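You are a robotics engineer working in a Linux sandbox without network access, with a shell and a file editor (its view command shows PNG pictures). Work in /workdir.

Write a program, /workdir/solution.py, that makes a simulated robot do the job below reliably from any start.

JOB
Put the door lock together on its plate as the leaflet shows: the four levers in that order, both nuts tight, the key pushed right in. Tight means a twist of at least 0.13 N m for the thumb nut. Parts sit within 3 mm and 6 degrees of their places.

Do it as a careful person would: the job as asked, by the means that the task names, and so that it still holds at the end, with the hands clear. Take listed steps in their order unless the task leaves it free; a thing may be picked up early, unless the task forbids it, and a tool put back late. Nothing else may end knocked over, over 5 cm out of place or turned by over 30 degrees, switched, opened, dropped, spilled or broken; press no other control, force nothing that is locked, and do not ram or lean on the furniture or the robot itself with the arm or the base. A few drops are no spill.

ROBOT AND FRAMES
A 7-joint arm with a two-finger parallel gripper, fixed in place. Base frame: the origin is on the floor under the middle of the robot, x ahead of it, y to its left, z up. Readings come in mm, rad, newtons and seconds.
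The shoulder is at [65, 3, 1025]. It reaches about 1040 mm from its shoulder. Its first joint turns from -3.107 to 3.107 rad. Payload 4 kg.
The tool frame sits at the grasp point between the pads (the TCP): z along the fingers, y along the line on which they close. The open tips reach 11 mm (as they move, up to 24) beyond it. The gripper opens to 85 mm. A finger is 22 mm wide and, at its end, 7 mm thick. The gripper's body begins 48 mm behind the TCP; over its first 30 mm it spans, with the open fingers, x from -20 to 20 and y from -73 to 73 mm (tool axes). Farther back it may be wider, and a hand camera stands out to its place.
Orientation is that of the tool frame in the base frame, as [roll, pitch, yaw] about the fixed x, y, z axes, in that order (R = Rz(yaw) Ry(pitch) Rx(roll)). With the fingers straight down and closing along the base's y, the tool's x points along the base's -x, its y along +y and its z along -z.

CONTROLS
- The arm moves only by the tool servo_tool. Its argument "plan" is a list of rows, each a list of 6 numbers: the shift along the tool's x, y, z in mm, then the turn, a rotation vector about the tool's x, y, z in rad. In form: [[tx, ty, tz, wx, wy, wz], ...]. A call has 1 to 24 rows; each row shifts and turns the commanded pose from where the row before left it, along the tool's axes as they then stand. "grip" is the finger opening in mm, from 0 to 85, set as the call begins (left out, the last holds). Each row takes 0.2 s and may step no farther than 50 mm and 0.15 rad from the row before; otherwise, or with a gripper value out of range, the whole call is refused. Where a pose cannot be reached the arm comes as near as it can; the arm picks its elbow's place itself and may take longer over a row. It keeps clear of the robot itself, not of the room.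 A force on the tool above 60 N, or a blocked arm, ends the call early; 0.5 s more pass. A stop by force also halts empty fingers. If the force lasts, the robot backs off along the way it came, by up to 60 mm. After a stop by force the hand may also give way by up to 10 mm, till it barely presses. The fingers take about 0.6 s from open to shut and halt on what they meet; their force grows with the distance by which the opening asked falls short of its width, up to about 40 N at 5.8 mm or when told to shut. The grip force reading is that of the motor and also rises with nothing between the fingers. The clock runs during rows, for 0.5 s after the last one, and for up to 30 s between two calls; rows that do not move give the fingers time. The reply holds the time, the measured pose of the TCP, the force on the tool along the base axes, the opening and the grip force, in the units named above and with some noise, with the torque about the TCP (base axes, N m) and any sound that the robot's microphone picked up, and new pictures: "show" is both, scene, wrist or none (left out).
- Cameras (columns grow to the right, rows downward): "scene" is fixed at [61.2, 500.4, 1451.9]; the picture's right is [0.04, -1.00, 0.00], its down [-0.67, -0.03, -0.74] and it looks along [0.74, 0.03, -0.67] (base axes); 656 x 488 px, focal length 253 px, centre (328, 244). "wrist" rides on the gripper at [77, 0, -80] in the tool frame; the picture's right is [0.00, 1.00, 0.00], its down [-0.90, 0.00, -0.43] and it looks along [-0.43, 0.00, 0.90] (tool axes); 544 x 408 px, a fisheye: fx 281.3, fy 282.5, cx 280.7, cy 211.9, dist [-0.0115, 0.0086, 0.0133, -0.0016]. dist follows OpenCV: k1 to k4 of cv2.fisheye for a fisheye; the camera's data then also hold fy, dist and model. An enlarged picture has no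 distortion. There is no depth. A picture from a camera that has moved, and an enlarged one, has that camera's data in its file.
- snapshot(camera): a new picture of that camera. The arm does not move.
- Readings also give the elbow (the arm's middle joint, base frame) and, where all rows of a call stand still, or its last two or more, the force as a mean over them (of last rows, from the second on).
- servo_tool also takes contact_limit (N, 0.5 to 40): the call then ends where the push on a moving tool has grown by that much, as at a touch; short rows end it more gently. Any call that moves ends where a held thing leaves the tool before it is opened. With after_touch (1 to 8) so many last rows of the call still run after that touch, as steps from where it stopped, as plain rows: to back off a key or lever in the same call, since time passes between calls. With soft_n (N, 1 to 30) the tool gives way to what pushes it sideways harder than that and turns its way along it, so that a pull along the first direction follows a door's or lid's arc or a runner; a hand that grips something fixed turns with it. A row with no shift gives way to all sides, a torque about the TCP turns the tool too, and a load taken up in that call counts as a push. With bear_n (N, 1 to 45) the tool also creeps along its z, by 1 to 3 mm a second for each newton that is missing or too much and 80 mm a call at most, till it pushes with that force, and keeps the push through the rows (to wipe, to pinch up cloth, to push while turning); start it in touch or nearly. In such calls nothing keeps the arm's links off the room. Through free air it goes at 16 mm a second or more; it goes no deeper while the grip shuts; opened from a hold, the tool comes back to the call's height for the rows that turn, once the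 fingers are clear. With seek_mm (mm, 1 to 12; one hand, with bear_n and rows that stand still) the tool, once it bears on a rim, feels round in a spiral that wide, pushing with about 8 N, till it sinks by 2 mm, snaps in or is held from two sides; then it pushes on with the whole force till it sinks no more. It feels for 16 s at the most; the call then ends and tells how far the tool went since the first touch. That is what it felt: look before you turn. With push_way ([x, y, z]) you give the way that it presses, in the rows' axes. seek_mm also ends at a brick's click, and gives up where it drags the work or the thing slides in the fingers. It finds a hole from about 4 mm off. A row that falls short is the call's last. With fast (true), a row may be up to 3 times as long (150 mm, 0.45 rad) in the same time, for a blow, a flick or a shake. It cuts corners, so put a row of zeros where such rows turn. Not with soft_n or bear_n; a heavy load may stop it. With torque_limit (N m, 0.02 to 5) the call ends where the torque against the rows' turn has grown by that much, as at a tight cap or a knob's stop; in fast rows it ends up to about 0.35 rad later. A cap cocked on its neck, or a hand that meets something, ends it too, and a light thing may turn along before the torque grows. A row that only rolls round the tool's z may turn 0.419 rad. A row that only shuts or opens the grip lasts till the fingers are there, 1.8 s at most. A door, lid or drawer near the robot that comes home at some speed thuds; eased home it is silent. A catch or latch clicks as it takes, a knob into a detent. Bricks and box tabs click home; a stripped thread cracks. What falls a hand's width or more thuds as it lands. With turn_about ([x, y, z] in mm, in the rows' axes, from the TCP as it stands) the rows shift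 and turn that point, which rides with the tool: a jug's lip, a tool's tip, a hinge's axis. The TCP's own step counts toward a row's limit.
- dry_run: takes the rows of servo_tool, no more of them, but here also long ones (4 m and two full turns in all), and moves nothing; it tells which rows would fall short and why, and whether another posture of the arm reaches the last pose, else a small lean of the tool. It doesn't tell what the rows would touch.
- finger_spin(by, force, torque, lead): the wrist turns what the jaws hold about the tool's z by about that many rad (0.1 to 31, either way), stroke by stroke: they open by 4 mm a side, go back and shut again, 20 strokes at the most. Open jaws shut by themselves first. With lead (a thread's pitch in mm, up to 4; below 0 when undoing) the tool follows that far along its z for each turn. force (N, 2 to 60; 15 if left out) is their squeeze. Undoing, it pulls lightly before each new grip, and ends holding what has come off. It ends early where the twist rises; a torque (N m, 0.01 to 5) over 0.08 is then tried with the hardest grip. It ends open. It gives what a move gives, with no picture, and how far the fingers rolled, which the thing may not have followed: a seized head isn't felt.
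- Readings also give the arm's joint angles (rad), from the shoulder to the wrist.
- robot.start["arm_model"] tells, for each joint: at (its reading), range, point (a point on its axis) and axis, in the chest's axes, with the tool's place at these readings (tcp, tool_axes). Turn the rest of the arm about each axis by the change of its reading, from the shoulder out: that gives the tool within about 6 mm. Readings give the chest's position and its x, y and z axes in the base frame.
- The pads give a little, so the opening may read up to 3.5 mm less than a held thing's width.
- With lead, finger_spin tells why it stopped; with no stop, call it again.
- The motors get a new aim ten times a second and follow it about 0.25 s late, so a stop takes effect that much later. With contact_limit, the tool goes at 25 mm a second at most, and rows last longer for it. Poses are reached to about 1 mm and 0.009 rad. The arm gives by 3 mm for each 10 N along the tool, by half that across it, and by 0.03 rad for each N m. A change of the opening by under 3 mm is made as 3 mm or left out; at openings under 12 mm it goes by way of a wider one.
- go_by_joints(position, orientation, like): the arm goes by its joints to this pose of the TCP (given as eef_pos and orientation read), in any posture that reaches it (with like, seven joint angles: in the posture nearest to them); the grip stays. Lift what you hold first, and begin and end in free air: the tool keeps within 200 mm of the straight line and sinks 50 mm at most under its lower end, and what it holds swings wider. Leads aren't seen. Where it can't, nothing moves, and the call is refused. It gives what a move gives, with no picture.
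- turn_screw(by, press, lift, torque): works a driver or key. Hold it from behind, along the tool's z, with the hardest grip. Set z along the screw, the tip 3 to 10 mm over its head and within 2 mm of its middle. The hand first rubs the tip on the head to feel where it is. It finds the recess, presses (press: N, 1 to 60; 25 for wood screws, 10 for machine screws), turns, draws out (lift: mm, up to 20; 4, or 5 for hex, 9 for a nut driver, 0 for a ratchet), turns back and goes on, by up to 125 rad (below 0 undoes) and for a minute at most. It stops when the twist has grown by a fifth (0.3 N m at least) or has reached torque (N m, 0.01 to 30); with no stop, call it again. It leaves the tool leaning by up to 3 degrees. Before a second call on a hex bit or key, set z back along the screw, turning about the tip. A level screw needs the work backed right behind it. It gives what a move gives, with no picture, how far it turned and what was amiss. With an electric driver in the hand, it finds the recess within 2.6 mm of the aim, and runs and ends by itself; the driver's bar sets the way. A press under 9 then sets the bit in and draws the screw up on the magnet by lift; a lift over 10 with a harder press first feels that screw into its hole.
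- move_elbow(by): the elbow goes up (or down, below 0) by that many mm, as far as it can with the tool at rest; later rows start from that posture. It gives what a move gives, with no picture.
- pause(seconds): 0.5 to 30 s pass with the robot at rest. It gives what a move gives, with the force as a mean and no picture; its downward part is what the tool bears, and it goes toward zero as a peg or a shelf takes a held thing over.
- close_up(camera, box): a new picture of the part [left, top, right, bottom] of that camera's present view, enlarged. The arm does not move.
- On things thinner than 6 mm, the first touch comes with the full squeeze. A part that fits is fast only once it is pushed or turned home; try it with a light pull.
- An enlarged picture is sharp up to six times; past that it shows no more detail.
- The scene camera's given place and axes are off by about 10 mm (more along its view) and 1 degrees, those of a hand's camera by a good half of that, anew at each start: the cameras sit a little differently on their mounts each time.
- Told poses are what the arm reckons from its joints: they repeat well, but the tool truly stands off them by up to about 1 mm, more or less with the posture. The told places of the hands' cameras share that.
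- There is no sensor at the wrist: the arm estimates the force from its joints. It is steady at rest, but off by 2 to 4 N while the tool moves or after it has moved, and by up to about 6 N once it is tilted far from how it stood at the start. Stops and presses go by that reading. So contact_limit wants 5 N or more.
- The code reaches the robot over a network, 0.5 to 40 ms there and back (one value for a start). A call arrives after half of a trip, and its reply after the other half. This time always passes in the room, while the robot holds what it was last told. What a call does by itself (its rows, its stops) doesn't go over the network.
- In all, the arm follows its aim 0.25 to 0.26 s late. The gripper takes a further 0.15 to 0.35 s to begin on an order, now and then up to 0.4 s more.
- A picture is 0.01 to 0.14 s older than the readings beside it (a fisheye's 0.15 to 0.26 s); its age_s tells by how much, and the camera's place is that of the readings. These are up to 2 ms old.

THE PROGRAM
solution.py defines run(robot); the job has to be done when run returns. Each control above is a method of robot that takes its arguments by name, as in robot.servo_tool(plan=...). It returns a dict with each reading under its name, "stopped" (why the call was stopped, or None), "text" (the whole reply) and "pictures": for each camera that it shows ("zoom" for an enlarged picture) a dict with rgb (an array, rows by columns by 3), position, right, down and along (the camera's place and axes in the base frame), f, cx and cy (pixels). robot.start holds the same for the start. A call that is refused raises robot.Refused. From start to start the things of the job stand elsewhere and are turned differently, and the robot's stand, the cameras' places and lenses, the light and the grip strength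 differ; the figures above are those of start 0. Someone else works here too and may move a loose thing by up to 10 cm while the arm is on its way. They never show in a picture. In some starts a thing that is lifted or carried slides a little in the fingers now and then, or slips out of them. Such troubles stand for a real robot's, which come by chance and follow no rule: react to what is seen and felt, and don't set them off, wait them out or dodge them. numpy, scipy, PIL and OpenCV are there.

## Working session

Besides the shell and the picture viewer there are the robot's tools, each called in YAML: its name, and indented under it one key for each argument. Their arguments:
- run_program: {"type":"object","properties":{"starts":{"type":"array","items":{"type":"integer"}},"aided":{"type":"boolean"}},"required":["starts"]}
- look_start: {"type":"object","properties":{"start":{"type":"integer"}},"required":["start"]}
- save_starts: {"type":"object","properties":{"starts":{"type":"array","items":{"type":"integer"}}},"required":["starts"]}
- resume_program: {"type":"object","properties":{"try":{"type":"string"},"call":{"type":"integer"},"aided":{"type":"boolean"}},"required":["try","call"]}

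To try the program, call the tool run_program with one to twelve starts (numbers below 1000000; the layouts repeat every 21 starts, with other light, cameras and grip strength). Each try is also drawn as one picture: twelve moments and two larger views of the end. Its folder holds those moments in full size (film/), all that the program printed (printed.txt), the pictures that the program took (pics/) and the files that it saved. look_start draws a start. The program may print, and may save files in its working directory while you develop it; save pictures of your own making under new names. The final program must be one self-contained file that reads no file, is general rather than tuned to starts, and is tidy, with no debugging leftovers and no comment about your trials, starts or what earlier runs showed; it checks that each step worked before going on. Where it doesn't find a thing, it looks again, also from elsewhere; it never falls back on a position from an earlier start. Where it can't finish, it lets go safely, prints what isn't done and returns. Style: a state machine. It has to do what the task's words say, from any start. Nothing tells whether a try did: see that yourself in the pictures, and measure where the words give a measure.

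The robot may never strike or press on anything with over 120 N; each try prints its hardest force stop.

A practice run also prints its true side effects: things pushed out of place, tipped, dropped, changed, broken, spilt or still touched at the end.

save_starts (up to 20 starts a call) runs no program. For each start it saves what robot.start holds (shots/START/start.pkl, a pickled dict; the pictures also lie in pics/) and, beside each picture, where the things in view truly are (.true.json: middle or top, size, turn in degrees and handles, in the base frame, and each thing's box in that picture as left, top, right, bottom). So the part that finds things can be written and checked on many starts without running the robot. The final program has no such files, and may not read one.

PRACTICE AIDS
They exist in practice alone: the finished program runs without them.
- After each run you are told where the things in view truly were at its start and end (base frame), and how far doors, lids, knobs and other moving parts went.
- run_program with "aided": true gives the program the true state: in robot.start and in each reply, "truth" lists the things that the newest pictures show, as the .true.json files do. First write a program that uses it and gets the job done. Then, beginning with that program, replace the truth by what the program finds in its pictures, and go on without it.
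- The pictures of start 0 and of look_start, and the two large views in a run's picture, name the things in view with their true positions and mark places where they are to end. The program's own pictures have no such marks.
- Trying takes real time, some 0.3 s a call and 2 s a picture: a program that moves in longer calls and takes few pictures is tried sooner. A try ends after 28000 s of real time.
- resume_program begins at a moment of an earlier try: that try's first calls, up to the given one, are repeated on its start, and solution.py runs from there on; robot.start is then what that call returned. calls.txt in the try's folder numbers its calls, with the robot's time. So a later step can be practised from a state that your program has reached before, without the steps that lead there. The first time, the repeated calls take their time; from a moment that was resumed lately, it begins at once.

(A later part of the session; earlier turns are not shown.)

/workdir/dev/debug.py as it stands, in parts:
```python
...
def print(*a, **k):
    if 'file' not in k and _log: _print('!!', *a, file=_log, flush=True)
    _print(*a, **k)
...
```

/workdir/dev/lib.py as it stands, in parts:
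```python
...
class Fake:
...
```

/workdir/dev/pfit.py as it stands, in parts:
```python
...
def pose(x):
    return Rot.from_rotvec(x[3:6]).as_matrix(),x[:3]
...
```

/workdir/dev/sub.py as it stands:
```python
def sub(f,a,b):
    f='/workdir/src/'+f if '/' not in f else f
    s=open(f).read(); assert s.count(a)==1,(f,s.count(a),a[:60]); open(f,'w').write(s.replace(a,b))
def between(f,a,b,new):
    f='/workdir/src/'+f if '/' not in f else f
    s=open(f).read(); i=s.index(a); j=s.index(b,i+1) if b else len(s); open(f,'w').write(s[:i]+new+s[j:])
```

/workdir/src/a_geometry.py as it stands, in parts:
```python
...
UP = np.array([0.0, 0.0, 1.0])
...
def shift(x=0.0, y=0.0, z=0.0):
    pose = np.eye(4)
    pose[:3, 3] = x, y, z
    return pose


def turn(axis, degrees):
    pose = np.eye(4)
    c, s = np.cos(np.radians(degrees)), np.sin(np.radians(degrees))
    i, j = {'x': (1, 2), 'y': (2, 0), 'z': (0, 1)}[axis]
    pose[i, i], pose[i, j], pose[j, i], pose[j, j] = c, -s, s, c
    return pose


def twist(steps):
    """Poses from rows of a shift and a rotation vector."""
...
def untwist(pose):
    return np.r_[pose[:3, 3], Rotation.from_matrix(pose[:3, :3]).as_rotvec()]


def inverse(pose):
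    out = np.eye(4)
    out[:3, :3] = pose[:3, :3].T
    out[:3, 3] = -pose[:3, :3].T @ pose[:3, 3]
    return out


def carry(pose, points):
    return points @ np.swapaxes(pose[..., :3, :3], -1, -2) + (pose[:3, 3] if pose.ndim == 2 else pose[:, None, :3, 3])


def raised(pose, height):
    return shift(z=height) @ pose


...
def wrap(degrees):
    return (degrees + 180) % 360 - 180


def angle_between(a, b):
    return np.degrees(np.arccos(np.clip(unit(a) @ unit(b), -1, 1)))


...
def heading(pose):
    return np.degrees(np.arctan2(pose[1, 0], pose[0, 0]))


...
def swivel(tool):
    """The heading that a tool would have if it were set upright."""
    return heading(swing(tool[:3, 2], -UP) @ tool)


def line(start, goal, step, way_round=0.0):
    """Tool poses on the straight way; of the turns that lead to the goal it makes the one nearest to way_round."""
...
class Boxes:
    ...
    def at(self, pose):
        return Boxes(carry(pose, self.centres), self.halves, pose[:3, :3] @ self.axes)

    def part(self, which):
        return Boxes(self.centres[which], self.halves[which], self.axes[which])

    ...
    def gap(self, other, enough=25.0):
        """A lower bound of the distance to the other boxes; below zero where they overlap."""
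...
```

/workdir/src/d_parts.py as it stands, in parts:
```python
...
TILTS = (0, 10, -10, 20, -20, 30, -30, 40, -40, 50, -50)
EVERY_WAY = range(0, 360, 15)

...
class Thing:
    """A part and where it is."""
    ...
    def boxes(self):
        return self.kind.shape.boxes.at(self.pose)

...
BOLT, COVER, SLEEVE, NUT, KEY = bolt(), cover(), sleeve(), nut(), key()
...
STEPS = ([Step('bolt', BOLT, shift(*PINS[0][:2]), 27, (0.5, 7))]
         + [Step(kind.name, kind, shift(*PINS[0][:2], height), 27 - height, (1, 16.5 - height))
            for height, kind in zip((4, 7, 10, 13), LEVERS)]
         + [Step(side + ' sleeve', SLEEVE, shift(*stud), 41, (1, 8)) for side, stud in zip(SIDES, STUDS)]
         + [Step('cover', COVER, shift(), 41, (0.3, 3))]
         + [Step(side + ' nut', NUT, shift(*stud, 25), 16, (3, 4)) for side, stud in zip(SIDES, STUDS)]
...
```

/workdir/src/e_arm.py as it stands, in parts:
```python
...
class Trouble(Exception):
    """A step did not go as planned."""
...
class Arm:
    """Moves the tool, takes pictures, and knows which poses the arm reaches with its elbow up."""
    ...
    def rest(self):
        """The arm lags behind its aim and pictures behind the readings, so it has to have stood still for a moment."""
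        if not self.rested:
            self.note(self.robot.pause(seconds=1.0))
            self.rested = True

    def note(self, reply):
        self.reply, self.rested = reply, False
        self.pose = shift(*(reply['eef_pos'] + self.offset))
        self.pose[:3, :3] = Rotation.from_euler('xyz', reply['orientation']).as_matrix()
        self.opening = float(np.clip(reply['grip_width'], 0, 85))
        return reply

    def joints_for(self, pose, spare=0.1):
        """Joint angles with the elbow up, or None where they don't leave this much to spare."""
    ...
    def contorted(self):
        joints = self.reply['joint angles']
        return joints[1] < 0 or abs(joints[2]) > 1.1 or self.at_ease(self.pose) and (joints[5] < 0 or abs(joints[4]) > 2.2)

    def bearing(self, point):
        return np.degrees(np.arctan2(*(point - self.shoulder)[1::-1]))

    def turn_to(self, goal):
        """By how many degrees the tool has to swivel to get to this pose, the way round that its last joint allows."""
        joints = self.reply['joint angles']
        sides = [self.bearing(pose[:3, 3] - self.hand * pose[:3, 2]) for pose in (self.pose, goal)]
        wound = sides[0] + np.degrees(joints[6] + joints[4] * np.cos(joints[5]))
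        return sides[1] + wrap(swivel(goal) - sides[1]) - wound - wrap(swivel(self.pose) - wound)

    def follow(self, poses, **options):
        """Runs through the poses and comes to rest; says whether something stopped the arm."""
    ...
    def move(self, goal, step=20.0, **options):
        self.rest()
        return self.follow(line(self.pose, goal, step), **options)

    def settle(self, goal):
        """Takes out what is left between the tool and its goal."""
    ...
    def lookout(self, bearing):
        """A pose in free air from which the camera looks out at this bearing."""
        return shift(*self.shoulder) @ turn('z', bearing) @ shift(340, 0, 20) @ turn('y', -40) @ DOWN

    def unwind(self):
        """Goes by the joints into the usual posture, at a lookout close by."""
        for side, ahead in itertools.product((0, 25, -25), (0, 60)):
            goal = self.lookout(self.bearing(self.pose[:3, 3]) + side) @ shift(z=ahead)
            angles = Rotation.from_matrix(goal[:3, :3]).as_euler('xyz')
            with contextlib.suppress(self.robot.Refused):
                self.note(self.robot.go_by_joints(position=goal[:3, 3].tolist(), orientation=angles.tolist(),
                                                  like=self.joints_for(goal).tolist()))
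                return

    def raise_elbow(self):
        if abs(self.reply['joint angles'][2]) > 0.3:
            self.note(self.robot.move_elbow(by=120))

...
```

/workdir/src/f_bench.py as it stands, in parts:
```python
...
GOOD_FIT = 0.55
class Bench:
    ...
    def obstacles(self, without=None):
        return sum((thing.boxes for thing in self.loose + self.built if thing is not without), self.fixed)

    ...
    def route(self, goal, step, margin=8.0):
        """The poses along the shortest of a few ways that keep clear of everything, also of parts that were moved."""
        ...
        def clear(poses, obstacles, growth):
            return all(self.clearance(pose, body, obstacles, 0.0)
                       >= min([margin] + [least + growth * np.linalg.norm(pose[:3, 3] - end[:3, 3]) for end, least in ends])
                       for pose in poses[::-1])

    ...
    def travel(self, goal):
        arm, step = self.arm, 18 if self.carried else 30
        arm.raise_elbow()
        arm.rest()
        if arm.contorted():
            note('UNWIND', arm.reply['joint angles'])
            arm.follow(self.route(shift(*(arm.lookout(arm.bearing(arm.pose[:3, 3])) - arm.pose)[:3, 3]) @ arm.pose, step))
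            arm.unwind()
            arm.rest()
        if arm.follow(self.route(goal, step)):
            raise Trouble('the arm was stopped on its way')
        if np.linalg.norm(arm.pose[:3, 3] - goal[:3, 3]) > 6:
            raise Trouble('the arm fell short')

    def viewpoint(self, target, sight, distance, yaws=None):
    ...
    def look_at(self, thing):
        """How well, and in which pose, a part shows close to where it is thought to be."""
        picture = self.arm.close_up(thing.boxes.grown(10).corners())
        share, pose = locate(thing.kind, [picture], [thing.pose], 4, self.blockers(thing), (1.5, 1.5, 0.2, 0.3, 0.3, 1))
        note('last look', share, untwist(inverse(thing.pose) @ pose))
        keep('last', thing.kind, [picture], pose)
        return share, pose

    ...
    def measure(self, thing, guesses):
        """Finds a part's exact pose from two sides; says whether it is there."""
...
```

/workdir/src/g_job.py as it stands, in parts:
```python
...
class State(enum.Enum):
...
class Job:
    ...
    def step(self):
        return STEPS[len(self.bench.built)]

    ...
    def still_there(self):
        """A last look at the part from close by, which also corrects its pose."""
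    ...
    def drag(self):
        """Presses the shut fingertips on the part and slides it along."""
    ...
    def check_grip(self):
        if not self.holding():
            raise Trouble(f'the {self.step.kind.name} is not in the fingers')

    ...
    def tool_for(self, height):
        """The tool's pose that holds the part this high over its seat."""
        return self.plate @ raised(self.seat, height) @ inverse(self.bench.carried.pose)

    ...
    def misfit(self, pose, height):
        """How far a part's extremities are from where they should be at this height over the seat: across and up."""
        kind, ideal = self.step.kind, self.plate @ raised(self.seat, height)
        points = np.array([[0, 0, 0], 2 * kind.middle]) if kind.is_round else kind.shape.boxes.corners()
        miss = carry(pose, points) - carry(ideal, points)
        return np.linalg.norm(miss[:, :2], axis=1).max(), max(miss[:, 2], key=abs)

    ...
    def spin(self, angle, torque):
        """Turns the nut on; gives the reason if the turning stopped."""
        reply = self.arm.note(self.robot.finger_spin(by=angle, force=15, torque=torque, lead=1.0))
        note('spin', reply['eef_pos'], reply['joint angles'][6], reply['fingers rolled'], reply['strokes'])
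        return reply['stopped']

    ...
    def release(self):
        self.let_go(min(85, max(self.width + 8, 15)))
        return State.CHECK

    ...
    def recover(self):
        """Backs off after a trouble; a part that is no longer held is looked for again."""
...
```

```bash
cd /workdir && cat src/g_job.py; cat dev/debug.py; cat dev/build.sh
```

```text
# ------------------------------------------------------------------------------------------- the job

SLIDES = sorted(itertools.product((0, 6, -6, 12, -12, 20, -20, 30, -30), (0, 4, -4, 8, -8), (0, 4, 8)),
                key=lambda slide: np.abs(slide) @ (0.4, 1, 1))
PATIENCE = 10
FAIR_GRASP = 7


class State(enum.Enum):
    FIND_PLATE = enum.auto()
    CALIBRATE = enum.auto()
    SURVEY = enum.auto()
    LOCATE = enum.auto()
    DRAG = enum.auto()
    PICK = enum.auto()
    SET_DOWN = enum.auto()
    ALIGN = enum.auto()
    INSERT = enum.auto()
    TIGHTEN = enum.auto()
    PRESS = enum.auto()
    RELEASE = enum.auto()
    CHECK = enum.auto()
    RECOVER = enum.auto()
    FINISH = enum.auto()
    DONE = enum.auto()


class Job:
    """The state machine; each state is a method that returns the next state."""

    def __init__(self, robot):
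        self.robot, self.arm = robot, Arm(robot)
        self.bench = Bench(self.arm)
        self.part = self.plan = self.width = self.seat = self.lift = self.plate = self.tight = None
        self.visits = collections.Counter()

    def run(self, state=State.FIND_PLATE):
        while state is not State.DONE:
            self.visits[state] += 1
            if self.visits[state] > PATIENCE:
                state = State.FINISH
            note('STATE', state.name, self)
            try:
                state = getattr(self, state.name.lower())()
            except (Trouble, self.robot.Refused) as trouble:
                print(f'{state.name.lower()}: {trouble}')
                state = State.RECOVER

    @property
    def step(self):
        return STEPS[len(self.bench.built)]

    # The plate and the camera

    def find_plate(self):
        arm = self.arm
        first = arm.bearing(arm.pose[:3, 3])
        if self.visits[State.FIND_PLATE] == 1:
            arm.unwind()
        for bearing in (0, 45, -45, 90, -90):
            arm.move(arm.lookout(first + bearing), 30)
            for _, pose in plate_candidates(arm.snapshot(), 763):
                if pose[:3, 1] @ (pose[:3, 3] - arm.shoulder) < 0:
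                    pose = pose @ turn('z', 180)
                pose = pose @ shift(x=6)
                picture = arm.close_up(PLATE.boxes.at(pose).grown(30).corners())
                match, pose = best_of(picture.search(PLATE, [pose @ turn('z', a) for a in np.arange(-6, 7, 1.5)], 18))
                if match > 0.55:
                    self.bench.settle_on(pose)
                    return State.CALIBRATE
        raise Trouble('the plate is not to be seen')

    def calibrate(self):
        """Finds the plate's pose and the camera's mount together, from views all round."""
        arm, bench = self.arm, self.bench
        pictures, x, share, rough = [], np.zeros(12), 0.0, bench.lock
        prior = np.r_[10, 10, 8, 0.004, 0.004, 0.05, 4, 4, 8, 0.01, 0.01, 0.01]
        for yaw, front, side, distance in ((90, 5, 0, 250), (110, 28, 0, 210), (180, 5, 15, 200), (180, 5, -25, 190),
                                           (0, 5, 25, 190), (0, 5, -15, 200)):
            for outward in (0, 8, 16, 24):
                pose = bench.lock @ turn('x', front + outward) @ turn('y', side) @ turn('z', yaw) @ DOWN
                pose = pose @ shift(*(distance * unit(np.array([0.2, 0, -1])) - arm.mount[:3, 3]))
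                if arm.at_ease(pose) and bench.clearance(pose, bench.body(), bench.obstacles()) > 15:
                    break
            else:
                continue
            bench.travel(pose)
            pictures.append(arm.close_up(PLATE.boxes.at(bench.lock).corners()))
            if len(pictures) == 1:
                rough = best_of(pictures[0].search(PLATE, [rough @ turn('z', a) for a in np.arange(-6, 7, 1.5)], 30))[1]
            x, share = fit_edges(PLATE, pictures, lambda x: ([rough @ twist(x[:6])] * len(pictures), arm.told_mount @ twist(x[6:])),
                                 prior, (7, 5, 4, 3, 2, 1.5, 1, 0.6, 0.5), start=x)
            arm.mount = arm.told_mount @ twist(x[6:])
            lock = rough @ twist(x[:6])
            bench.settle_on(shift(*lock[:3, 3]) @ turn('z', heading(lock)))
        note('calibrated', len(pictures), share, bench.lock[:3, 3], x[6:9], np.degrees(x[3:5]))
        if len(pictures) < 3 or share < 0.55:
            raise Trouble('the pictures of the plate do not agree')
        return State.SURVEY

    # Finding and taking a part

    def survey(self):
        bench = self.bench
        for x in (290, 170, 50, -70, -185):
            pose = bench.viewpoint(carry(bench.lock, np.array([x, -50, BENCH])), (-0.05, 0.05), 300, (0, 180, 30, 150, 90))
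            if pose is not None:
                bench.travel(pose)
                if x == 290 and bench.wanted(KEY) > len(bench.things(KEY)):
                    bench.examine(KEY, [bench.lock @ shift(*KEY_BLOCK)])
                bench.scan()
        return State.LOCATE

    def locate(self):
        bench, kind = self.bench, self.step.kind
        if not bench.things(kind):
            print(f'locate: the {kind.name} is not to be seen')
            return State.SURVEY if self.visits[State.SURVEY] < 3 else State.FINISH
        seat = (bench.lock @ self.step.seat)[:3, 3]
        self.part = min(bench.things(kind), key=lambda thing: np.linalg.norm(thing.middle - seat))
        floor = self.part.boxes.corners()[:, 2].min()
        found = bench.measure(self.part, [] if kind is KEY else kind.guesses(self.part.middle, heading(self.part.pose), floor))
        if not found:
            print(f'locate: the {kind.name} is no longer in its place')
            bench.loose.remove(self.part)
        bench.scan()
        if self.part not in bench.loose:
            return State.LOCATE
        cost, *self.plan = self.choose_grasp(self.part)
        drag = self.choose_drag(self.part, cost) if cost > FAIR_GRASP and kind.slides and self.visits[State.DRAG] < 5 else None
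        if not drag and cost == np.inf:
            raise Trouble(f'the {kind.name} cannot be reached')
        self.plan = drag or self.plan
        note('plan', cost, bool(drag))
        return State.DRAG if drag else State.PICK

    def room_at(self, tool, width, obstacles):
        """The cost and the opening with which the hand can come to this pose and close, or None."""
        if any(self.arm.joints_for(tool @ shift(z=-back)) is None for back in (0, 55)):
            return None
        for cost, play, margin in ((0, 6, 3.0), (1, 4, 2.0), (3, 2.5, 0.8)):
            opening = min(85, max(width + 2 * play, 14))
            hand = padded_hand(opening, width, margin)
            if all(hand.at(tool @ shift(z=-back)).gap(obstacles) > 0 for back in (0, 25, 55)):
                return cost + 3 * (not self.arm.at_ease(tool)), opening
        return None

    def seating(self, held, width):
        """How a part held like this can go in: (cost, seat in the lock's frame, height to let go at), or None."""
        bench, step = self.bench, self.step
        hand, obstacles = padded_hand(min(85, max(width + 8, 15)), width, 0.8, 0.8), bench.obstacles(self.part)
        yaws = sorted(EVERY_WAY, key=lambda yaw: abs(wrap(yaw + heading(inverse(held)) - 90))) if step.kind.is_round else [0]
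        for lift, yaw in itertools.product(np.arange(*step.lifts, 0.7), yaws):
            seat = step.seat @ turn('z', yaw)
            tools = [bench.lock @ raised(seat, height) @ inverse(held) for height in (lift, step.hover)]
            if step.kind is NUT and angle_between(tools[0][:3, 2], -UP) > 6:
                return None
            if all(bench.clearance(tool, hand, obstacles) > 0 for tool in tools):
                return lift / 5, seat, lift
        return None

    def choose_grasp(self, part):
        """The best grasp and its opening; one with which the part can go straight in is much preferred."""
        obstacles, best = self.bench.obstacles(part), (np.inf, None, None)
        for grasp in part.kind.grasps:
            if grasp.cost >= best[0]:
                break
            room = self.room_at(part.pose @ grasp.pose, grasp.width, obstacles)
            if room and grasp.cost + room[0] < best[0]:
                seating = self.seating(inverse(grasp.pose), grasp.width)
                lean = angle_between((part.pose @ grasp.pose)[:3, 2], -UP)
                cost = grasp.cost + room[0] + lean / 30 + (seating[0] if seating else 8)
                best = min(best, (cost, grasp, room[1]), key=lambda item: item[0])
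        return best

    def pressing(self, point, obstacles):
        """Tool poses that set a corner of the shut fingertips on a point, the most upright first."""
        poses = []
        for lean, yaw in itertools.product((12, -12, 20, 25, 30, 35, 40), (-90, 90)):
            pose = turn('z', heading(self.bench.lock)) @ turn('x', lean) @ turn('z', yaw) @ DOWN
            corners = carry(pose, np.array([[side, 0, finger_reach(0)] for side in (-11, 11)]))
            poses.append(shift(*(point - corners[corners[:, 2].argmin()])) @ pose)
        return [pose for pose in poses if all(self.bench.clearance(raised(pose, height), SHUT_HAND, obstacles) > 0 for height in (0, 25))]

    def choose_drag(self, part, cost):
        """How to slide a part to where it is easier to take: the tool's pose on it and the shift, or None."""
        bench, obstacles, face = self.bench, self.bench.obstacles(part), part.boxes.part([0])
        half, normal = face.halves[0, 2], part.pose[:3, 2] * np.sign(part.pose[2, 2])
        supports = bench.fixed.grown((-2.5, 6, 0))
        limits = np.array(BENCH_TOP) + (30, 0)
        points = face.centres + (np.mgrid[-1:1:41j, -1:1:11j, :1].reshape(3, -1).T * (face.halves - 2.5)) @ face.axes[0].T
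        floors = supports.floors(points)
        floor = floors[points[:, 2] - half - floors < 5].max(initial=0)
        uphill = -normal * (1, 1, 0)
        aim = part.middle + (60 * uphill if angle_between(normal, UP) > 15 else -5 * bench.lock[:3, 1])
        point = min(points[abs(floors - floor) < 1], key=lambda point: np.linalg.norm(point - aim), default=aim)
        flat = shift(*point[:2], floor + half) @ swing(normal, UP) @ shift(*-point) @ part.pose
        walls = obstacles.part(obstacles.tops > floor + 1)
        tools = self.pressing(np.r_[point[:2], floor + 2 * half], obstacles)

        def awkwardness(move):
            moved = Thing(part.kind, shift(*move) @ flat)
            place, room = carry(inverse(bench.lock), moved.middle)[:2], moved.boxes.gap(walls, 15)
            outside = (place - np.clip(place, *limits.T)).any()
            return (max(place[1] - 15, 0) + 15 - room) / 5 + np.linalg.norm(move) / 100 + 50 * outside, room

        now, least = awkwardness(np.zeros(3))
        best = (min(cost, 60) + now - 1, None)
        for angle in range(0, 360, 10) if least > -1 else ():
            ends, free = [], tools
            for distance in range(5, 160, 5):
                move = distance * (bench.lock @ turn('z', angle))[:3, 0]
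                score, room = awkwardness(move)
                free = [tool for tool in free if bench.clearance(shift(*move) @ tool, SHUT_HAND, obstacles) > 0]
                if not free or room < min(least, 2) or abs(supports.floors((point + move)[None])[0] - floor) > 1:
                    break
                ends += [(-score, (free[0], move))] * (distance >= 20)
            if ends and -best_of(ends)[0] < min(best[0], now + 0.5):
                score, drag = best_of(ends)
                pose, part.pose = part.pose, shift(*drag[1]) @ flat
                best = min(best, (min(self.choose_grasp(part)[0], 60) - score, drag), key=lambda item: item[0])
                part.pose = pose
        return best[1]

    def still_there(self):
        """A last look at the part from close by, which also corrects its pose."""
        share, pose = self.bench.look_at(self.part)
        if share < 0.45:
            print(f'the {self.part.kind.name} has moved')
            return False
        self.part.pose = pose
        return True

    def drag(self):
        """Presses the shut fingertips on the part and slides it along."""
        arm, bench, (tool, move) = self.arm, self.bench, self.plan
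        note('drag', bench.show(tool), bench.lock[:3, :3].T @ move)
        arm.grip(0)
        bench.travel(raised(tool, 25))
        if not self.still_there():
            return State.LOCATE
        lead, tool = shift(*-3 * unit(move)), raised(tool, -3)
        if arm.move(lead @ raised(tool, 6), 3, contact_limit=12):
            raise Trouble('the fingers met something')
        stopped = arm.follow(line(arm.pose, tool, 1.5) + line(tool, shift(*move) @ tool, 4), contact_limit=30)
        note('dragged', stopped, arm.reply['contact_force'])
        keep('dragged', self.part.kind, [arm.close_up(self.part.boxes.at(shift(*move)).grown(20).corners())], shift(*move) @ self.part.pose)
        self.part.pose = shift(*((arm.pose - tool)[:3, 3] * (1, 1, 0))) @ self.part.pose
        arm.move(raised(arm.pose, 25), 4)
        return State.LOCATE

    def pick(self):
        arm, bench, part, (grasp, opening) = self.arm, self.bench, self.part, self.plan
        note('grasp', bench.show(bench.lock @ grasp.pose), grasp.width, opening)
        arm.grip(opening)
        bench.travel(part.pose @ grasp.pose @ shift(z=-55))
        arm.move(part.pose @ grasp.pose @ shift(z=-30), 8)
        if not self.still_there():
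            return State.LOCATE
        goal = part.pose @ grasp.pose
        if arm.move(goal, 4, contact_limit=12) and np.linalg.norm(arm.pose[:3, 3] - goal[:3, 3]) > 2:
            raise Trouble('the fingers met something')
        arm.settle(goal)
        note('at grasp', untwist(inverse(goal) @ arm.pose), arm.reply['contact_force'])
        arm.grip(grasp.width - 9 if grasp.width > 22 else 0)
        note('gripped', arm.opening, arm.reply['grip_force'], arm.reply['contact_force'])
        self.width = grasp.width
        bench.loose.remove(part)
        bench.carried = Thing(part.kind, inverse(arm.pose) @ part.pose)
        self.check_grip()
        lift = next((height for height in (12, 20, 28, 36) if part.boxes.at(shift(z=height)).gap(bench.obstacles()) > 3), 44)
        if arm.move(raised(arm.pose, lift), 4, contact_limit=25):
            raise Trouble(f'the {part.kind.name} does not come up')
        self.check_grip()
        return State.ALIGN

    def holding(self):
        return self.bench.carried is not None and max(self.width - 4.5, 1.5) < self.arm.opening < self.width + 2.5

    def check_grip(self):
        if not self.holding():
            raise Trouble(f'the {self.step.kind.name} is not in the fingers')

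    def free_spots(self, kind):
        """Poses to put a part down in, the nearest first; for a lever the rack comes before the bare bench."""
        bench, obstacles = self.bench, self.bench.obstacles()
        racks = [shift(-180, y, BENCH + 8) for y in range(-110, 40, 10) if kind in LEVERS]
        places = [shift(x, y, BENCH) for x in range(-120, 300, 20) for y in range(-160, 40, 20)]
        for spots, yaws in ((racks, (0, 180)), (places, range(0, 360, 45))):
            spots.sort(key=lambda spot: np.linalg.norm((bench.lock @ spot - self.arm.pose)[:3, 3]))
            poses = [bench.lock @ spot @ turn('z', yaw) @ shift(*-kind.middle[:2]) for spot in spots for yaw in yaws]
            yield [pose for pose in poses if kind.shape.boxes.grown((12, 12, 0)).at(raised(pose, 0.5)).gap(obstacles) > 0]

    def drop_pose(self, spot, lean, hand, obstacles):
        """The tool's pose that holds the part just over the spot, leaning by at most so much toward an upright tool."""
        carried = self.bench.carried
        middle = shift(*carry(spot, carried.kind.middle))
        righting = untwist(swing((spot @ inverse(carried.pose))[:3, 2], -UP))
        pose = middle @ twist(unit(righting) * min(np.radians(lean), np.linalg.norm(righting))) @ inverse(middle) @ spot
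        tool = raised(pose @ inverse(carried.pose), spot[2, 3] - carried.kind.shape.boxes.at(pose).corners()[:, 2].min())
        if self.bench.clearance(raised(tool, 20), hand, obstacles) > 0:
            for lift in np.arange(0.5, 6):
                if self.bench.clearance(raised(tool, lift), hand, obstacles) > 0:
                    return raised(tool, lift)
        return None

    def set_down(self):
        """Puts the part down where it can be taken again in a better way."""
        arm, bench, kind = self.arm, self.bench, self.step.kind
        self.measure_held()
        opening = min(85, max(self.width + 10, 15))
        hand, obstacles = padded_hand(opening, self.width, 2, 0.5), bench.obstacles()
        good = list(itertools.islice((grasp for grasp in kind.grasps if self.seating(inverse(grasp.pose), grasp.width)), 6))
        for spots in self.free_spots(kind):
            for lean, spot in itertools.product((0, 15, 30, 45) if kind in LEVERS else (0, 8), spots):
                tool = self.drop_pose(spot, lean, hand, obstacles)
                if tool is not None and any(self.room_at(spot @ grasp.pose, grasp.width, obstacles) for grasp in good):
                    note('spot', bench.show(spot), lean, bench.show(tool @ bench.carried.pose))
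                    bench.travel(raised(tool, 20))
                    arm.move(tool, 2, contact_limit=6)
                    self.let_go(opening)
                    bench.loose.append(Thing(kind, spot))
                    return State.LOCATE
        raise Trouble(f'there is no room to put the {kind.name} down')

    def let_go(self, opening):
        self.arm.grip(opening)
        self.bench.carried = None
        self.arm.move(self.arm.pose @ shift(z=-45), 6)

    # Putting a part in

    def measure_held(self):
        """Finds the part's pose in the fingers, where it may have slid; says whether it could be made out."""
        arm, carried = self.arm, self.bench.carried
        arm.rest()
        self.check_grip()
        picture = arm.close_up(carried.boxes.at(arm.pose).grown(12).corners())
        pinch = arm.pose @ shift(z=finger_reach(self.width) - 4)
        share, seen = fit_held(carried.kind.shape, picture, arm.pose @ carried.pose, pinch, self.bench.blockers())
        note('held', share, untwist(inverse(pinch) @ seen @ inverse(arm.pose @ carried.pose) @ pinch) * (1, 1, 1, 57, 57, 57), truth(carried.kind, seen))
        keep('held', carried.kind, [picture], seen)
        if share > GOOD_FIT:
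            carried.pose = inverse(arm.pose) @ seen
        return share > GOOD_FIT

    def measure_plate(self):
        """The plate's pose as it shows from here, since the told pose of the tool is a little off in each posture."""
        arm, bench = self.arm, self.bench
        picture = arm.close_up(PLATE.boxes.part(slice(1, None)).at(bench.lock).corners())
        blockers = sum((thing.boxes for thing in bench.built), bench.carried.boxes.at(arm.pose)).grown(1)
        pose, share = fit_pose(PLATE, [picture], bench.lock, (1, 1, 0.3, 0.05, 0.05, 0.2), (1.5, 1, 0.6, 0.5), blockers)
        note('plate', share, untwist(inverse(bench.lock) @ pose) * (1, 1, 1, 57, 57, 57))
        keep('plate', None, [picture], pose)
        return pose if share > 0.5 else bench.lock

    def tool_for(self, height):
        """The tool's pose that holds the part this high over its seat."""
        return self.plate @ raised(self.seat, height) @ inverse(self.bench.carried.pose)

    def align(self):
        arm, bench = self.arm, self.bench
        self.plate = bench.lock
        for attempt in range(4):
            seating = self.seating(bench.carried.pose, self.width)
            if seating is None:
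                return State.SET_DOWN
            _, self.seat, self.lift = seating
            error = untwist(inverse(arm.pose) @ self.tool_for(self.step.hover))
            if attempt and np.linalg.norm(error[:3]) < 3 and np.linalg.norm(error[3:]) < 0.04:
                return State.INSERT
            bench.travel(self.tool_for(self.step.hover))
            if not self.measure_held():
                raise Trouble(f'the {self.step.kind.name} cannot be made out in the fingers')
            self.plate = self.measure_plate()
        raise Trouble(f'the {self.step.name} does not come to rest in the fingers')

    def misfit(self, pose, height):
        """How far a part's extremities are from where they should be at this height over the seat: across and up."""
        kind, ideal = self.step.kind, self.plate @ raised(self.seat, height)
        points = np.array([[0, 0, 0], 2 * kind.middle]) if kind.is_round else kind.shape.boxes.corners()
        miss = carry(pose, points) - carry(ideal, points)
        return np.linalg.norm(miss[:, :2], axis=1).max(), max(miss[:, 2], key=abs)

    def insert(self):
        arm, bench, step = self.arm, self.bench, self.step
        arm.settle(self.tool_for(step.hover))
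        goal = self.tool_for(self.lift)
        stopped = arm.move(goal, 2, contact_limit=7)
        if step.kind is not KEY:
            self.measure_held()
        across, up = self.misfit(arm.pose @ bench.carried.pose, self.lift)
        note('inserted', stopped, self.lift, untwist(inverse(goal) @ arm.pose)[:3], arm.reply['contact_force'], 'misfit', across, up)
        if across > 3 or up > {NUT: 4.5, KEY: 12}.get(step.kind, 3.5):
            raise Trouble(f'the {step.name} does not go in')
        return {NUT: State.TIGHTEN, KEY: State.PRESS}.get(step.kind, State.RELEASE)

    def spin(self, angle, torque):
        """Turns the nut on; gives the reason if the turning stopped."""
        reply = self.arm.note(self.robot.finger_spin(by=angle, force=15, torque=torque, lead=1.0))
        note('spin', reply['eef_pos'], reply['joint angles'][6], reply['fingers rolled'], reply['strokes'])
        return reply['stopped']

    def tighten(self):
        """Runs the nut down its stud, then takes it afresh and proves the twist."""
        arm, bench = self.arm, self.bench
        grasp = self.tool_for(0)
        self.part.pose, bench.carried = self.plate @ self.seat, None
        any(self.spin(31, 0.2) for _ in range(4))
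        arm.settle(grasp)
        self.spin(2, 0.2)
        self.tight = 'rose to the torque' in (self.spin(2, 0.15) or '')
        return State.RELEASE

    def press(self):
        """Pushes the key down until it bears on the plate."""
        arm = self.arm
        stopped = arm.move(self.tool_for(-9), 1, contact_limit=15)
        self.measure_held()
        note('press', stopped, self.misfit(arm.pose @ self.bench.carried.pose, 0), arm.reply['contact_force'])
        if self.misfit(arm.pose @ self.bench.carried.pose, 0)[1] > 2:
            raise Trouble('the key does not go right in')
        return State.RELEASE

    def release(self):
        self.let_go(min(85, max(self.width + 8, 15)))
        return State.CHECK

    def check(self):
        """Looks from two sides whether the part sits in its place."""
        bench, step = self.bench, self.step
        self.plate, part = bench.lock, Thing(step.kind, bench.lock @ self.seat)
        bench.loose.append(part)
        found = bench.measure(part, [])
        across, up = self.misfit(part.pose, 0)
        note('check', step.name, found, across, up, self.tight)
        if not found:
            bench.loose.remove(part)
        if not found or across > 2.8 or abs(up) > 2 or step.kind is NUT and not self.tight:
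            print(f'check: the {step.name} does not sit right')
            return State.LOCATE
        bench.loose.remove(part)
        bench.built.append(Thing(step.kind, bench.lock @ self.seat))
        self.visits.clear()
        return State.LOCATE if len(bench.built) < len(STEPS) else State.FINISH

    def recover(self):
        """Backs off after a trouble; a part that is no longer held is looked for again."""
        arm, bench = self.arm, self.bench
        if self.visits[State.CALIBRATE] and not self.visits[State.SURVEY] or bench.lock is None:
            return State.FIND_PLATE
        arm.rest()
        if self.holding():
            height = (inverse(bench.lock @ self.step.seat) @ arm.pose @ bench.carried.pose)[2, 3]
            arm.move(raised(arm.pose, np.clip(self.step.hover - height, 0, 40)), 4, contact_limit=20)
            return State.ALIGN if self.visits[State.RECOVER] % 2 else State.SET_DOWN
        if bench.carried and arm.opening > 1.5:
            arm.grip(min(85, arm.opening + 8))
        bench.carried, place = None, arm.pose[:3, 3] * (1, 1, 0) + (bench.lock[2, 3] + BENCH) * UP
        arm.move(arm.pose @ shift(z=-45), 6)
        pose = bench.viewpoint(place, (0.05, 0.05), 260)
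        if pose is not None:
            bench.travel(pose)
            bench.scan()
        return State.LOCATE

    def finish(self):
        """Puts down what is still held, takes the hand clear and tells what is left undone."""
        arm, bench = self.arm, self.bench
        with contextlib.suppress(Trouble, self.robot.Refused):
            if self.holding():
                self.set_down()
        with contextlib.suppress(Trouble, self.robot.Refused):
            if bench.lock is not None:
                bench.travel(arm.lookout(arm.bearing(bench.lock[:3, 3])))
        undone = [step.name for step in STEPS[len(bench.built):]]
        print('Not done: ' + ', '.join(undone) if undone else 'The lock is assembled.')
        return State.DONE


def run(robot):
    Job(robot).run()


# ---- development only
import pickle, os, time
np.set_printoptions(precision=2, suppress=True, linewidth=200)
_log = open('log.txt', 'w') if not os.environ.get('OFFLINE') else None
_n = [0]
_job = [None]
def note(*a):
    if a[0] == 'STATE':
        job = _job[0] = a[2]; b = job.bench
        a = ('==', a[1], job.step.name if len(b.built) < len(STEPS) else '', 't=%.0f' % job.arm.reply['time'], 'call', _calls[0], 'cpu %.0f' % time.process_time())
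        if _log: pickle.dump(dict(state=a[1], call=_calls[0], lock=b.lock, mount=job.arm.mount, told=job.arm.told_mount, start={k: v for k, v in _start[0].items()}if _calls[0]==0 else None, pose=job.arm.pose, opening=job.arm.opening,
                 loose=[(t.kind.name, t.pose) for t in b.loose], built=[(t.kind.name, t.pose) for t in b.built],
                 carried=b.carried and (b.carried.kind.name, b.carried.pose), part=b.loose.index(job.part) if job.part in b.loose else None,
                 rest={k: v for k, v in vars(job).items() if k not in ('robot', 'arm', 'bench', 'part', 'visits', 'plan')}), open('state_%03d_%s.pkl' % (_calls[0], a[1]), 'wb'))
    print(*[round(float(x), 2) if isinstance(x, (float, np.floating)) else x for x in a], file=_log, flush=True)
def keep(tag, kind, pictures, pose):
    _n[0] += 1
    if _log: pickle.dump((tag, kind and kind.name, [(p.data, p.tool, p.opening, p.mount) for p in pictures], pose), open('keep_%03d_%s.pkl' % (_n[0], tag), 'wb'))
_calls = [0]
_truth = [None]
def truth(kind, pose):
    if not _truth[0]: return ''
    m = carry(pose, kind.middle); same = [t for t in _truth[0] if t['name'].endswith(kind.name) and 'knurled' not in t['name'] and t['name'] not in ('hex key', 'allen key')]
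    if not same: return 'T:none'
    t = min(same, key=lambda t: np.linalg.norm(m - t['centre'])); d = m - t['centre']
    return 'T:%s d=%s tilt=%d/%d yaw%+d' % ('ok' if np.linalg.norm(d) < 3 + 1.5 * (kind is KEY) else 'OFF', d.round(1), angle_between(pose[:3, 2], UP), t['tilt'], 0 if kind.is_round else wrap(heading(pose) - t['yaw']))
_start = [None]
class _Counted:
    def __init__(s, r): s._r = r; s.start = r.start; s.Refused = r.Refused
    def __getattr__(s, k):
        def f(**kw):
            out = getattr(s._r, k)(**kw); _calls[0] += 1
            if out.get('truth'): _truth[0] = out['truth']
            if out.get('stopped'): note('  stopped:', k, out['stopped'])
            for line in out['text'].splitlines():
                if any(w in line for w in ('sound', 'heard', 'thud', 'click', 'microphone')): note('  sound:', line)
            if 'left the tool' in (out.get('stopped') or ''): note('  DROP at', _job[0].bench.show(shift(*out['eef_pos']))[:3], out['grip_width'])
            return out
        return f
_print = print
def print(*a, **k):
    if 'file' not in k and _log: _print('!!', *a, file=_log, flush=True)
    _print(*a, **k)
RESUME = None
def restore(job, d):
    b = job.bench; K = {k.name: k for k in KINDS}
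    job.arm.mount = d['mount']; b.settle_on(d['lock'])
    b.loose = [Thing(K[k], p) for k, p in d['loose']]; b.built = [Thing(K[k], p) for k, p in d['built']]
    b.carried = d['carried'] and Thing(K[d['carried'][0]], d['carried'][1])
    vars(job).update({k: v for k, v in d['rest'].items() if k not in ('setbacks', 'visits')}); job.part = None if d['part'] is None else b.loose[d['part']]
def run(robot):
    _start[0] = robot.start
    r = _Counted(robot)
    if RESUME:
        r.start, d = pickle.loads(__import__('base64').b64decode(RESUME))
        _start[0] = r.start
        job = Job(r); job.arm.note(robot.start); restore(job, d)
        _calls[0] = d['call']
        job.run(State[d['state']])
    else:
        Job(r).run()
cd /workdir && cat src/[a-z]_*.py dev/debug.py > solution.py && OFFLINE=1 python3 solution.py
```

```bash
cd /workdir && cat dev/sub.py dev/brief.py dev/lib.py; ls; ls shots | head -50 | tr '\n' ' '; grep -h "stopped: finger_spin" runs/*/log.txt 2>/dev/null | sed 's/[0-9.]\+/N/g' | sort | uniq -c
```

```text
def sub(f,a,b):
    f='/workdir/src/'+f if '/' not in f else f
    s=open(f).read(); assert s.count(a)==1,(f,s.count(a),a[:60]); open(f,'w').write(s.replace(a,b))
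def between(f,a,b,new):
    f='/workdir/src/'+f if '/' not in f else f
    s=open(f).read(); i=s.index(a); j=s.index(b,i+1) if b else len(s); open(f,'w').write(s[:i]+new+s[j:])
import sys,glob,re
for f in sorted(glob.glob(f'/workdir/runs/{sys.argv[1]}/log.txt')):
    L=open(f).read().splitlines(); print('##',f.split('/')[-2],[l for l in L if l.startswith('==')][-1][3:]); st=''
    for l in L:
        if l.startswith('=='): st=' '.join(l.split(' t=')[0].split()[1:])+' c'+l.split('call ')[1].split()[0]
        bad=l.startswith('!!') and 'assembled' not in l or 'sound' in l or l.startswith('== SET_DOWN') or ('stopped' in l and 'force on the tool changed' not in l and 'finger_spin' not in l)
        if l.startswith(('measure','held')) and 'T:OFF' in l: bad=True
        if l.startswith('held'):
            v=[float(x) for x in re.search(r'\[(.*?)\]',l).group(1).split()]
            if max(map(abs,v[:3]))>2.2 or max(map(abs,v[3:]))>4 or float(l.split()[1])<.6: bad=True
        if bad: print('  ',st,'|',l[:150])
import glob, pickle, sys, json, os
for _f in sorted(glob.glob('/workdir/src/[a-z]_*.py')): exec(compile(open(_f).read(), _f, 'exec'))
np.set_printoptions(precision=2, suppress=True, linewidth=170)
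class Fake:
    def __init__(s, n): s.start = pickle.load(open(f'/workdir/shots/{n}/start.pkl', 'rb'))
def tile(ims, cols, out='/workdir/dev/t1.png'):
    W=max(i.shape[1] for i in ims); H=max(i.shape[0] for i in ims)
    ims=[cv2.copyMakeBorder(i,0,H-i.shape[0],0,W-i.shape[1],cv2.BORDER_CONSTANT) for i in ims]
    while len(ims)%cols: ims.append(np.zeros_like(ims[0]))
    cv2.imwrite(out,np.vstack([np.hstack(ims[i:i+cols]) for i in range(0,len(ims),cols)]))
def overlay(pic, items=(), text='', gamma=1.0):
    im=(255*(pic.rgb[:,:,::-1]/255.)**gamma).astype(np.uint8).copy()
    for it in items:
        shape,pose=it[:2]; col=it[2] if len(it)>2 else (0,0,255)
        pts,_,_,o=pic.edges_of(shape,pose,Boxes())
        for q,k in zip(pic.project(carry(pose,pts)),o): cv2.circle(im,(int(q[0]*16),int(q[1]*16)),14,col if k else (255,255,0),-1,cv2.LINE_AA,4)
    cv2.putText(im,text,(4,16),0,.5,(255,255,255),1,cv2.LINE_AA)
    return im
def load(n, run=None):
    f=sorted(glob.glob(f'/workdir/runs/{run or "0??"}_start{n}/data.pkl'))[-1]
    d=pickle.load(open(f,'rb'))
    for k in ('cal','survey'): d[k]=[Picture(a,b,c,d['mount']) for a,b,c in d[k]]
    return d
def note(*a): print(*[round(float(x), 2) if isinstance(x, (float, np.floating)) else x for x in a])
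def keep(*a): pass
def truth(*a): return ''
KIND={k.name:k for k in KINDS}
def kept(f):
    tag,k,ps,pose=pickle.load(open(f,'rb')); return tag,KIND.get(k),[Picture(*p) for p in ps],pose
dev
pics
runs
shots
solution.py
src
start0
0 1 10 11 12 13 14 15 16 17 18 19 2 3 4 5 6 7 8 9       2   stopped: finger_spin it turns too hard, or the strokes slip, at about N N m
      1   stopped: finger_spin the grip shut on nothing
      2   stopped: finger_spin the jaws are shut, and hold nothing
     39   stopped: finger_spin the twist at the wrist rose to the torque asked for
```

```bash
cd /workdir && cat > dev/t_post.py <<'E'
exec(open('/workdir/dev/lib.py').read())
for n in range(20):
    r=Fake(n); a=Arm(r); j=np.array(r.start['joint angles'])
    print(n, j, np.round(a.pose[:3,3]), 'bearing %.0f'%a.bearing(a.pose[:3,3]), 'sw %.0f'%swivel(a.pose), a.contorted(), np.round(a.shoulder))
print(a.limits)
E
python3 dev/t_post.py; grep -h -B3 -A3 "turns too hard" runs/*/log.txt | head -40
```

```text
0 [ 2.14 -0.72  1.38  1.62  0.71  1.66  2.4 ] [ 443.  -10. 1066.] bearing -1 sw 180 True [  60.    0. 1025.]
1 [ 0.56  0.47 -0.21  1.41  0.1   1.27  2.36] [432. 313. 998.] bearing 40 sw 180 False [  60.    0. 1025.]
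2 [ 1.32  0.28  0.01  1.66 -0.    1.21  1.83] [ 160.  396. 1008.] bearing 76 sw -180 False [  60.   -0. 1025.]
3 [ 0.54  0.46 -0.16  1.32  0.07  1.36  2.44] [ 455.  294. 1027.] bearing 37 sw 180 False [  60.    0. 1025.]
4 [-0.23  0.35 -0.85  1.63  0.28  1.29  2.47] [ 429.  154. 1025.] bearing 23 sw -180 False [  60.    0. 1025.]
5 [-0.94  0.3   0.37  1.4  -0.11  1.46 -1.83] [ 218. -405. 1082.] bearing -69 sw 180 False [  60.    0. 1025.]
6 [ 1.66  0.4  -0.08  1.45  0.03  1.3   1.4 ] [  -7.  460. 1020.] bearing 98 sw -180 False [  60.    0. 1025.]
7 [ 1.19  0.33 -0.    1.56  0.    1.25  1.94] [ 218.  404. 1015.] bearing 69 sw 180 False [  60.    0. 1025.]
8 [ 1.3   0.34  0.    1.52 -0.    1.28  1.84] [ 178.  424. 1024.] bearing 75 sw -180 False [  60.   -0. 1025.]
9 [-0.16  0.25 -0.77  1.56  0.17  1.41  2.52] [ 404.  164. 1074.] bearing 26 sw 180 False [  60.   -0. 1025.]
10 [ 0.32  0.47 -0.4   1.21  0.18  1.5   2.45] [ 478.  258. 1070.] bearing 32 sw -180 False [  60.    0. 1025.]
11 [ 0.76  0.28 -0.11  1.53  0.03  1.33  2.27] [ 338.  315. 1045.] bearing 49 sw -180 False [  60.    0. 1025.]
12 [ 0.88  0.31 -0.01  1.64  0.    1.19  2.25] [ 325.  325. 1000.] bearing 51 sw 180 False [  60.    0. 1025.]
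13 [-0.6   0.42 -1.15  1.48  0.38  1.49  2.59] [ 456.   69. 1079.] bearing 10 sw 180 True [  60.    0. 1025.]
14 [ 0.96  0.25 -0.    1.65  0.    1.25  2.18] [ 287.  330. 1023.] bearing 55 sw -180 False [  60.   -0. 1025.]
15 [-0.    0.29 -0.61  1.54  0.17  1.36  2.52] [ 424.  179. 1055.] bearing 26 sw -180 False [  60.    0. 1025.]
16 [-0.37  0.36 -1.02  1.46  0.31  1.49  2.49] [ 439.  134. 1087.] bearing 19 sw 180 False [  60.    0. 1025.]
17 [ 0.53  0.16 -0.22  1.59  0.04  1.39  2.39] [ 343.  245. 1075.] bearing 41 sw 180 False [  60.    0. 1025.]
18 [-0.83  0.73 -1.65  1.52  0.73  1.66  2.38] [ 460.    8. 1066.] bearing 1 sw -180 True [  60.    0. 1025.]
19 [ 0.79  0.26 -0.05  1.47  0.01  1.41  2.3 ] [ 342.  308. 1074.] bearing 48 sw -180 False [  60.    0. 1025.]
[[-3.05  3.05]
 [-2.2   2.2 ]
 [-3.05  3.05]
 [ 0.03  2.53]
 [-3.05  3.05]
 [-2.04  2.04]
 [-3.05  3.05]]
chest axes: [[1.0, 0.0, 0.0], [0.0, 1.0, 0.0], [0.0, 0.0, 1.0]]
fingers rolled: 15.882
strokes: 6
  stopped: finger_spin it turns too hard, or the strokes slip, at about 0.20 N m
spin time: 697.3
eef_pos: [531.8, 437.7, 815.1]
orientation: [-3.135, -0.007, -1.554]
--
chest axes: [[1.0, 0.0, 0.0], [0.0, 1.0, 0.0], [0.0, 0.0, 1.0]]
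fingers rolled: 8.046
strokes: 5
stopped: it turns too hard, or the strokes slip, at about 0.20 N m
spin time: 774.6
eef_pos: [532.3, 438.2, 813.9]
orientation: [3.138, -0.017, -0.48]
--
== TIGHTEN left nut t=510 call 365 cpu 0
spin {'by': 31, 'force': 15, 'lead': 1.0} 572.0 [531.6, 438.3, 818.3] -2.71 15.53 6 None (799.0, -14.0)
spin {'by': 31, 'force': 15, 'lead': 1.0} 642.6 [531.1, 438.1, 815.6] -2.86 15.88 6 None (797.0, 158.0)
  stopped: finger_spin it turns too hard, or the strokes slip, at about 0.25 N m
spin {'by': 31, 'force': 15, 'lead': 1.0} 698.3 [531.3, 438.3, 814.2] -0.66 6.75 6 it turns too hard, or the strokes slip, at about 0.25 N m (796.0, 172.0)
  stopped: finger_spin the twist at the wrist rose to the torque asked for
spin {'by': 3, 'force': 15, 'torque': 0.05, 'lead': 1.0} 709.5 [531.1, 438.3, 814.2] -0.65 0.0 2 the twist at the wrist rose to the torque asked for (796.0, 172.0)
  stopped: finger_spin the twist at the wrist rose to the torque asked for
```

```bash
cd /workdir && cat > /tmp/e1.py <<'E'
exec(open('/workdir/dev/sub.py').read())
# 1 posture
sub('e_arm.py', "return joints[1] < 0 or abs(joints[2]) > 1.1 or self.at_ease", "return abs(joints[2]) > 1.1 or self.at_ease")
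between('e_arm.py', "    def unwind(self):", "    def raise_elbow", '''    def unwind(self):
        """Goes by the joints into the usual posture, at a lookout close by."""
        for side, height in itertools.product((0, 25, -25), (0, 50)):
            goal = raised(self.lookout(self.bearing(self.pose[:3, 3]) + side), height)
            angles = Rotation.from_matrix(goal[:3, :3]).as_euler('xyz')
            with contextlib.suppress(self.robot.Refused):
                self.note(self.robot.go_by_joints(position=goal[:3, 3].tolist(), orientation=angles.tolist(),
                                                  like=self.joints_for(goal, 0.0).tolist()))
                return

''')
sub('g_job.py', '''        if self.visits[State.FIND_PLATE] == 1:
            arm.unwind()
        for bearing in (0, 45, -45, 90, -90):
            arm.move(arm.lookout(first + bearing), 30)
''', '''        if arm.contorted():
            arm.unwind()
        for bearing in (0, 45, -45, 90, -90):
            arm.raise_elbow()
            arm.rest()
            goal = arm.lookout(first + bearing)
            arm.follow(line(arm.pose, goal, 30, arm.turn_to(goal)))
''')
# 6 travel
sub('f_bench.py', '''        if arm.follow(self.route(goal, step)):
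            raise Trouble('the arm was stopped on its way')
        if np.linalg.norm(arm.pose[:3, 3] - goal[:3, 3]) > 6:
            raise Trouble('the arm fell short')
''', '''        for _ in range(2):
            if arm.follow(self.route(goal, step)):
                raise Trouble('the arm was stopped on its way')
            if np.linalg.norm(arm.pose[:3, 3] - goal[:3, 3]) < 4:
                return
        raise Trouble('the arm fell short')
''')
# 5 seating
sub('g_job.py', '''        yaws = sorted(EVERY_WAY, key=lambda yaw: abs(wrap(yaw + heading(inverse(held)) - 90))) if step.kind.is_round else [0]
''', '''        yaws = [90 + yaw - heading(inverse(held)) for yaw in EVERY_WAY] if step.kind.is_round else [0]
''')
sub('d_parts.py', "EVERY_WAY = range(0, 360, 15)", "EVERY_WAY = sorted(range(-180, 180, 15), key=abs)")
# 4 last look
between('g_job.py', "    def still_there(self):", "    def drag(self):", '''    def still_there(self):
        """A last look at the part from close by; a poor one is overruled once the part was found in the same place again."""
        share, pose = self.bench.look_at(self.part)
        middle = self.part.middle
        if share > GOOD_FIT and np.linalg.norm(carry(pose, self.part.kind.middle) - middle) < 2.5:
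            self.part.pose = pose
        elif np.linalg.norm(middle - self.doubted) > 2:
            print(f'the {self.part.kind.name} seems to have moved')
            self.doubted = middle
            return False
        return True

''')
sub('g_job.py', '''        self.part = self.plan = self.width = self.seat = self.lift = self.plate = self.tight = None
''', '''        self.part = self.plan = self.width = self.seat = self.lift = self.plate = None
        self.doubted, self.tight, self.undone = np.zeros(3), False, []
''')
# pick
sub('g_job.py', '''        self.check_grip()
        lift = next((height for height in (12, 20, 28, 36) if part.boxes.at(shift(z=height)).gap(bench.obstacles()) > 3), 44)
        if arm.move(raised(arm.pose, lift), 4, contact_limit=25):
            raise Trouble(f'the {part.kind.name} does not come up')
        self.check_grip()
        return State.ALIGN
''', '''        self.check_grip()
        self.plate, self.seat = bench.lock, self.step.seat @ turn('z', heading(part.pose) - heading(bench.lock))
        across, up = self.misfit(part.pose, 0)
        if part.kind is NUT and across < 2.5 and -2 < up < 8 and angle_between(arm.pose[:3, 2], -UP) < 6:
            return State.TIGHTEN
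        lift = next((height for height in (12, 20, 28, 36) if part.boxes.at(shift(z=height)).gap(bench.obstacles()) > 3), 44)
        stopped = arm.move(raised(arm.pose, lift), 4, contact_limit=25)
        self.check_grip()
        if stopped:
            raise Trouble(f'the {part.kind.name} does not come up')
        return State.ALIGN
''')
# 2, 3
between('g_job.py', "    def spin(self, angle, torque):", "    def release(self):", '''    def spin(self, angle, force, torque):
        """Turns the nut on; gives the reason if the turning stopped."""
        reply = self.arm.note(self.robot.finger_spin(by=angle, force=force, torque=torque, lead=1.0))
        note('spin', angle, torque, reply['eef_pos'], reply['joint angles'][6], reply['fingers rolled'], reply['strokes'])
        return reply['stopped'] or ''

    def tighten(self):
        """Runs the nut down its stud, then takes it afresh and proves the twist."""
        grasp = self.tool_for(0)
        self.bench.carried = None
        any(self.spin(31, 15, 0.17) for _ in range(4))
        self.arm.settle(grasp)
        self.tight = any('rose to the torque' in self.spin(2, 30, torque) for torque in NUT_TORQUES)
        return State.RELEASE

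    def press(self):
        """Pushes the key down until it bears on the plate, and takes the load off it again."""
        arm = self.arm
        bears = arm.move(self.tool_for(-6), 1, contact_limit=8)
        arm.rest()
        self.check_grip()
        up = self.misfit(arm.pose @ self.bench.carried.pose, 0)[1]
        note('press', bears, up, arm.reply['contact_force'])
        if up > 2.5:
            raise Trouble('the key does not go right in')
        arm.move(self.tool_for(up + 0.5), 1)
        note('unloaded', untwist(inverse(self.tool_for(0)) @ arm.pose) * (1, 1, 1, 57, 57, 57), arm.reply['contact_force'])
        return State.RELEASE

''')
sub('g_job.py', "FAIR_GRASP = 7\n", "FAIR_GRASP = 7\nNUT_TORQUES = (0.2, 0.2, 0.18, 0.16, 0.15, 0.15)\n")
between('g_job.py', "        found = bench.measure(part, [])\n        across, up", "    def recover(self):", '''        found = bench.measure(part, [])
        across, up = self.misfit(part.pose, 0)
        if step.kind is KEY:
            foot = (inverse(bench.lock @ self.seat) @ part.pose)[:3, 3]
            sits = np.linalg.norm(foot) < 2.8 and abs(wrap(heading(part.pose) - heading(bench.lock))) < 6
        else:
            sits = across < 2.8 and abs(up) < 2
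        note('check', step.name, found, sits, across, up, self.tight)
        unproven = step.kind is NUT and not self.tight
        if not found or not sits or unproven and self.visits[State.TIGHTEN] < 3:
            print(f'check: the {step.name} does not sit right')
            if not found:
                bench.loose.remove(part)
            return State.LOCATE
        self.undone += [f'the twist of the {step.name}'] * unproven
        bench.loose.remove(part)
        bench.built.append(Thing(step.kind, bench.lock @ self.seat))
        self.visits.clear()
        return State.LOCATE if len(bench.built) < len(STEPS) else State.FINISH

''')
sub('g_job.py', "undone = [step.name for step in STEPS[len(bench.built):]]", "undone = self.undone + [step.name for step in STEPS[len(bench.built):]]")
sub('g_job.py', "return State.ALIGN if self.visits[State.RECOVER] % 2 else State.SET_DOWN", "return State.ALIGN if self.visits[State.RECOVER] % 2 or self.step.kind is KEY else State.SET_DOWN")
E
python3 /tmp/e1.py && sh dev/build.sh && cat > /tmp/t.py <<'E'
exec(open('/workdir/dev/lib.py').read())
a=Arm(Fake(0))
for h in (0,50): print(a.joints_for(raised(a.lookout(30),h),0.0))
E
python3 /tmp/t.py
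```

```text
[ 0.52 -0.34  0.    2.37  0.    0.41 -0.  ]
[ 0.52 -0.4   0.    2.23  0.    0.61 -0.  ]
```

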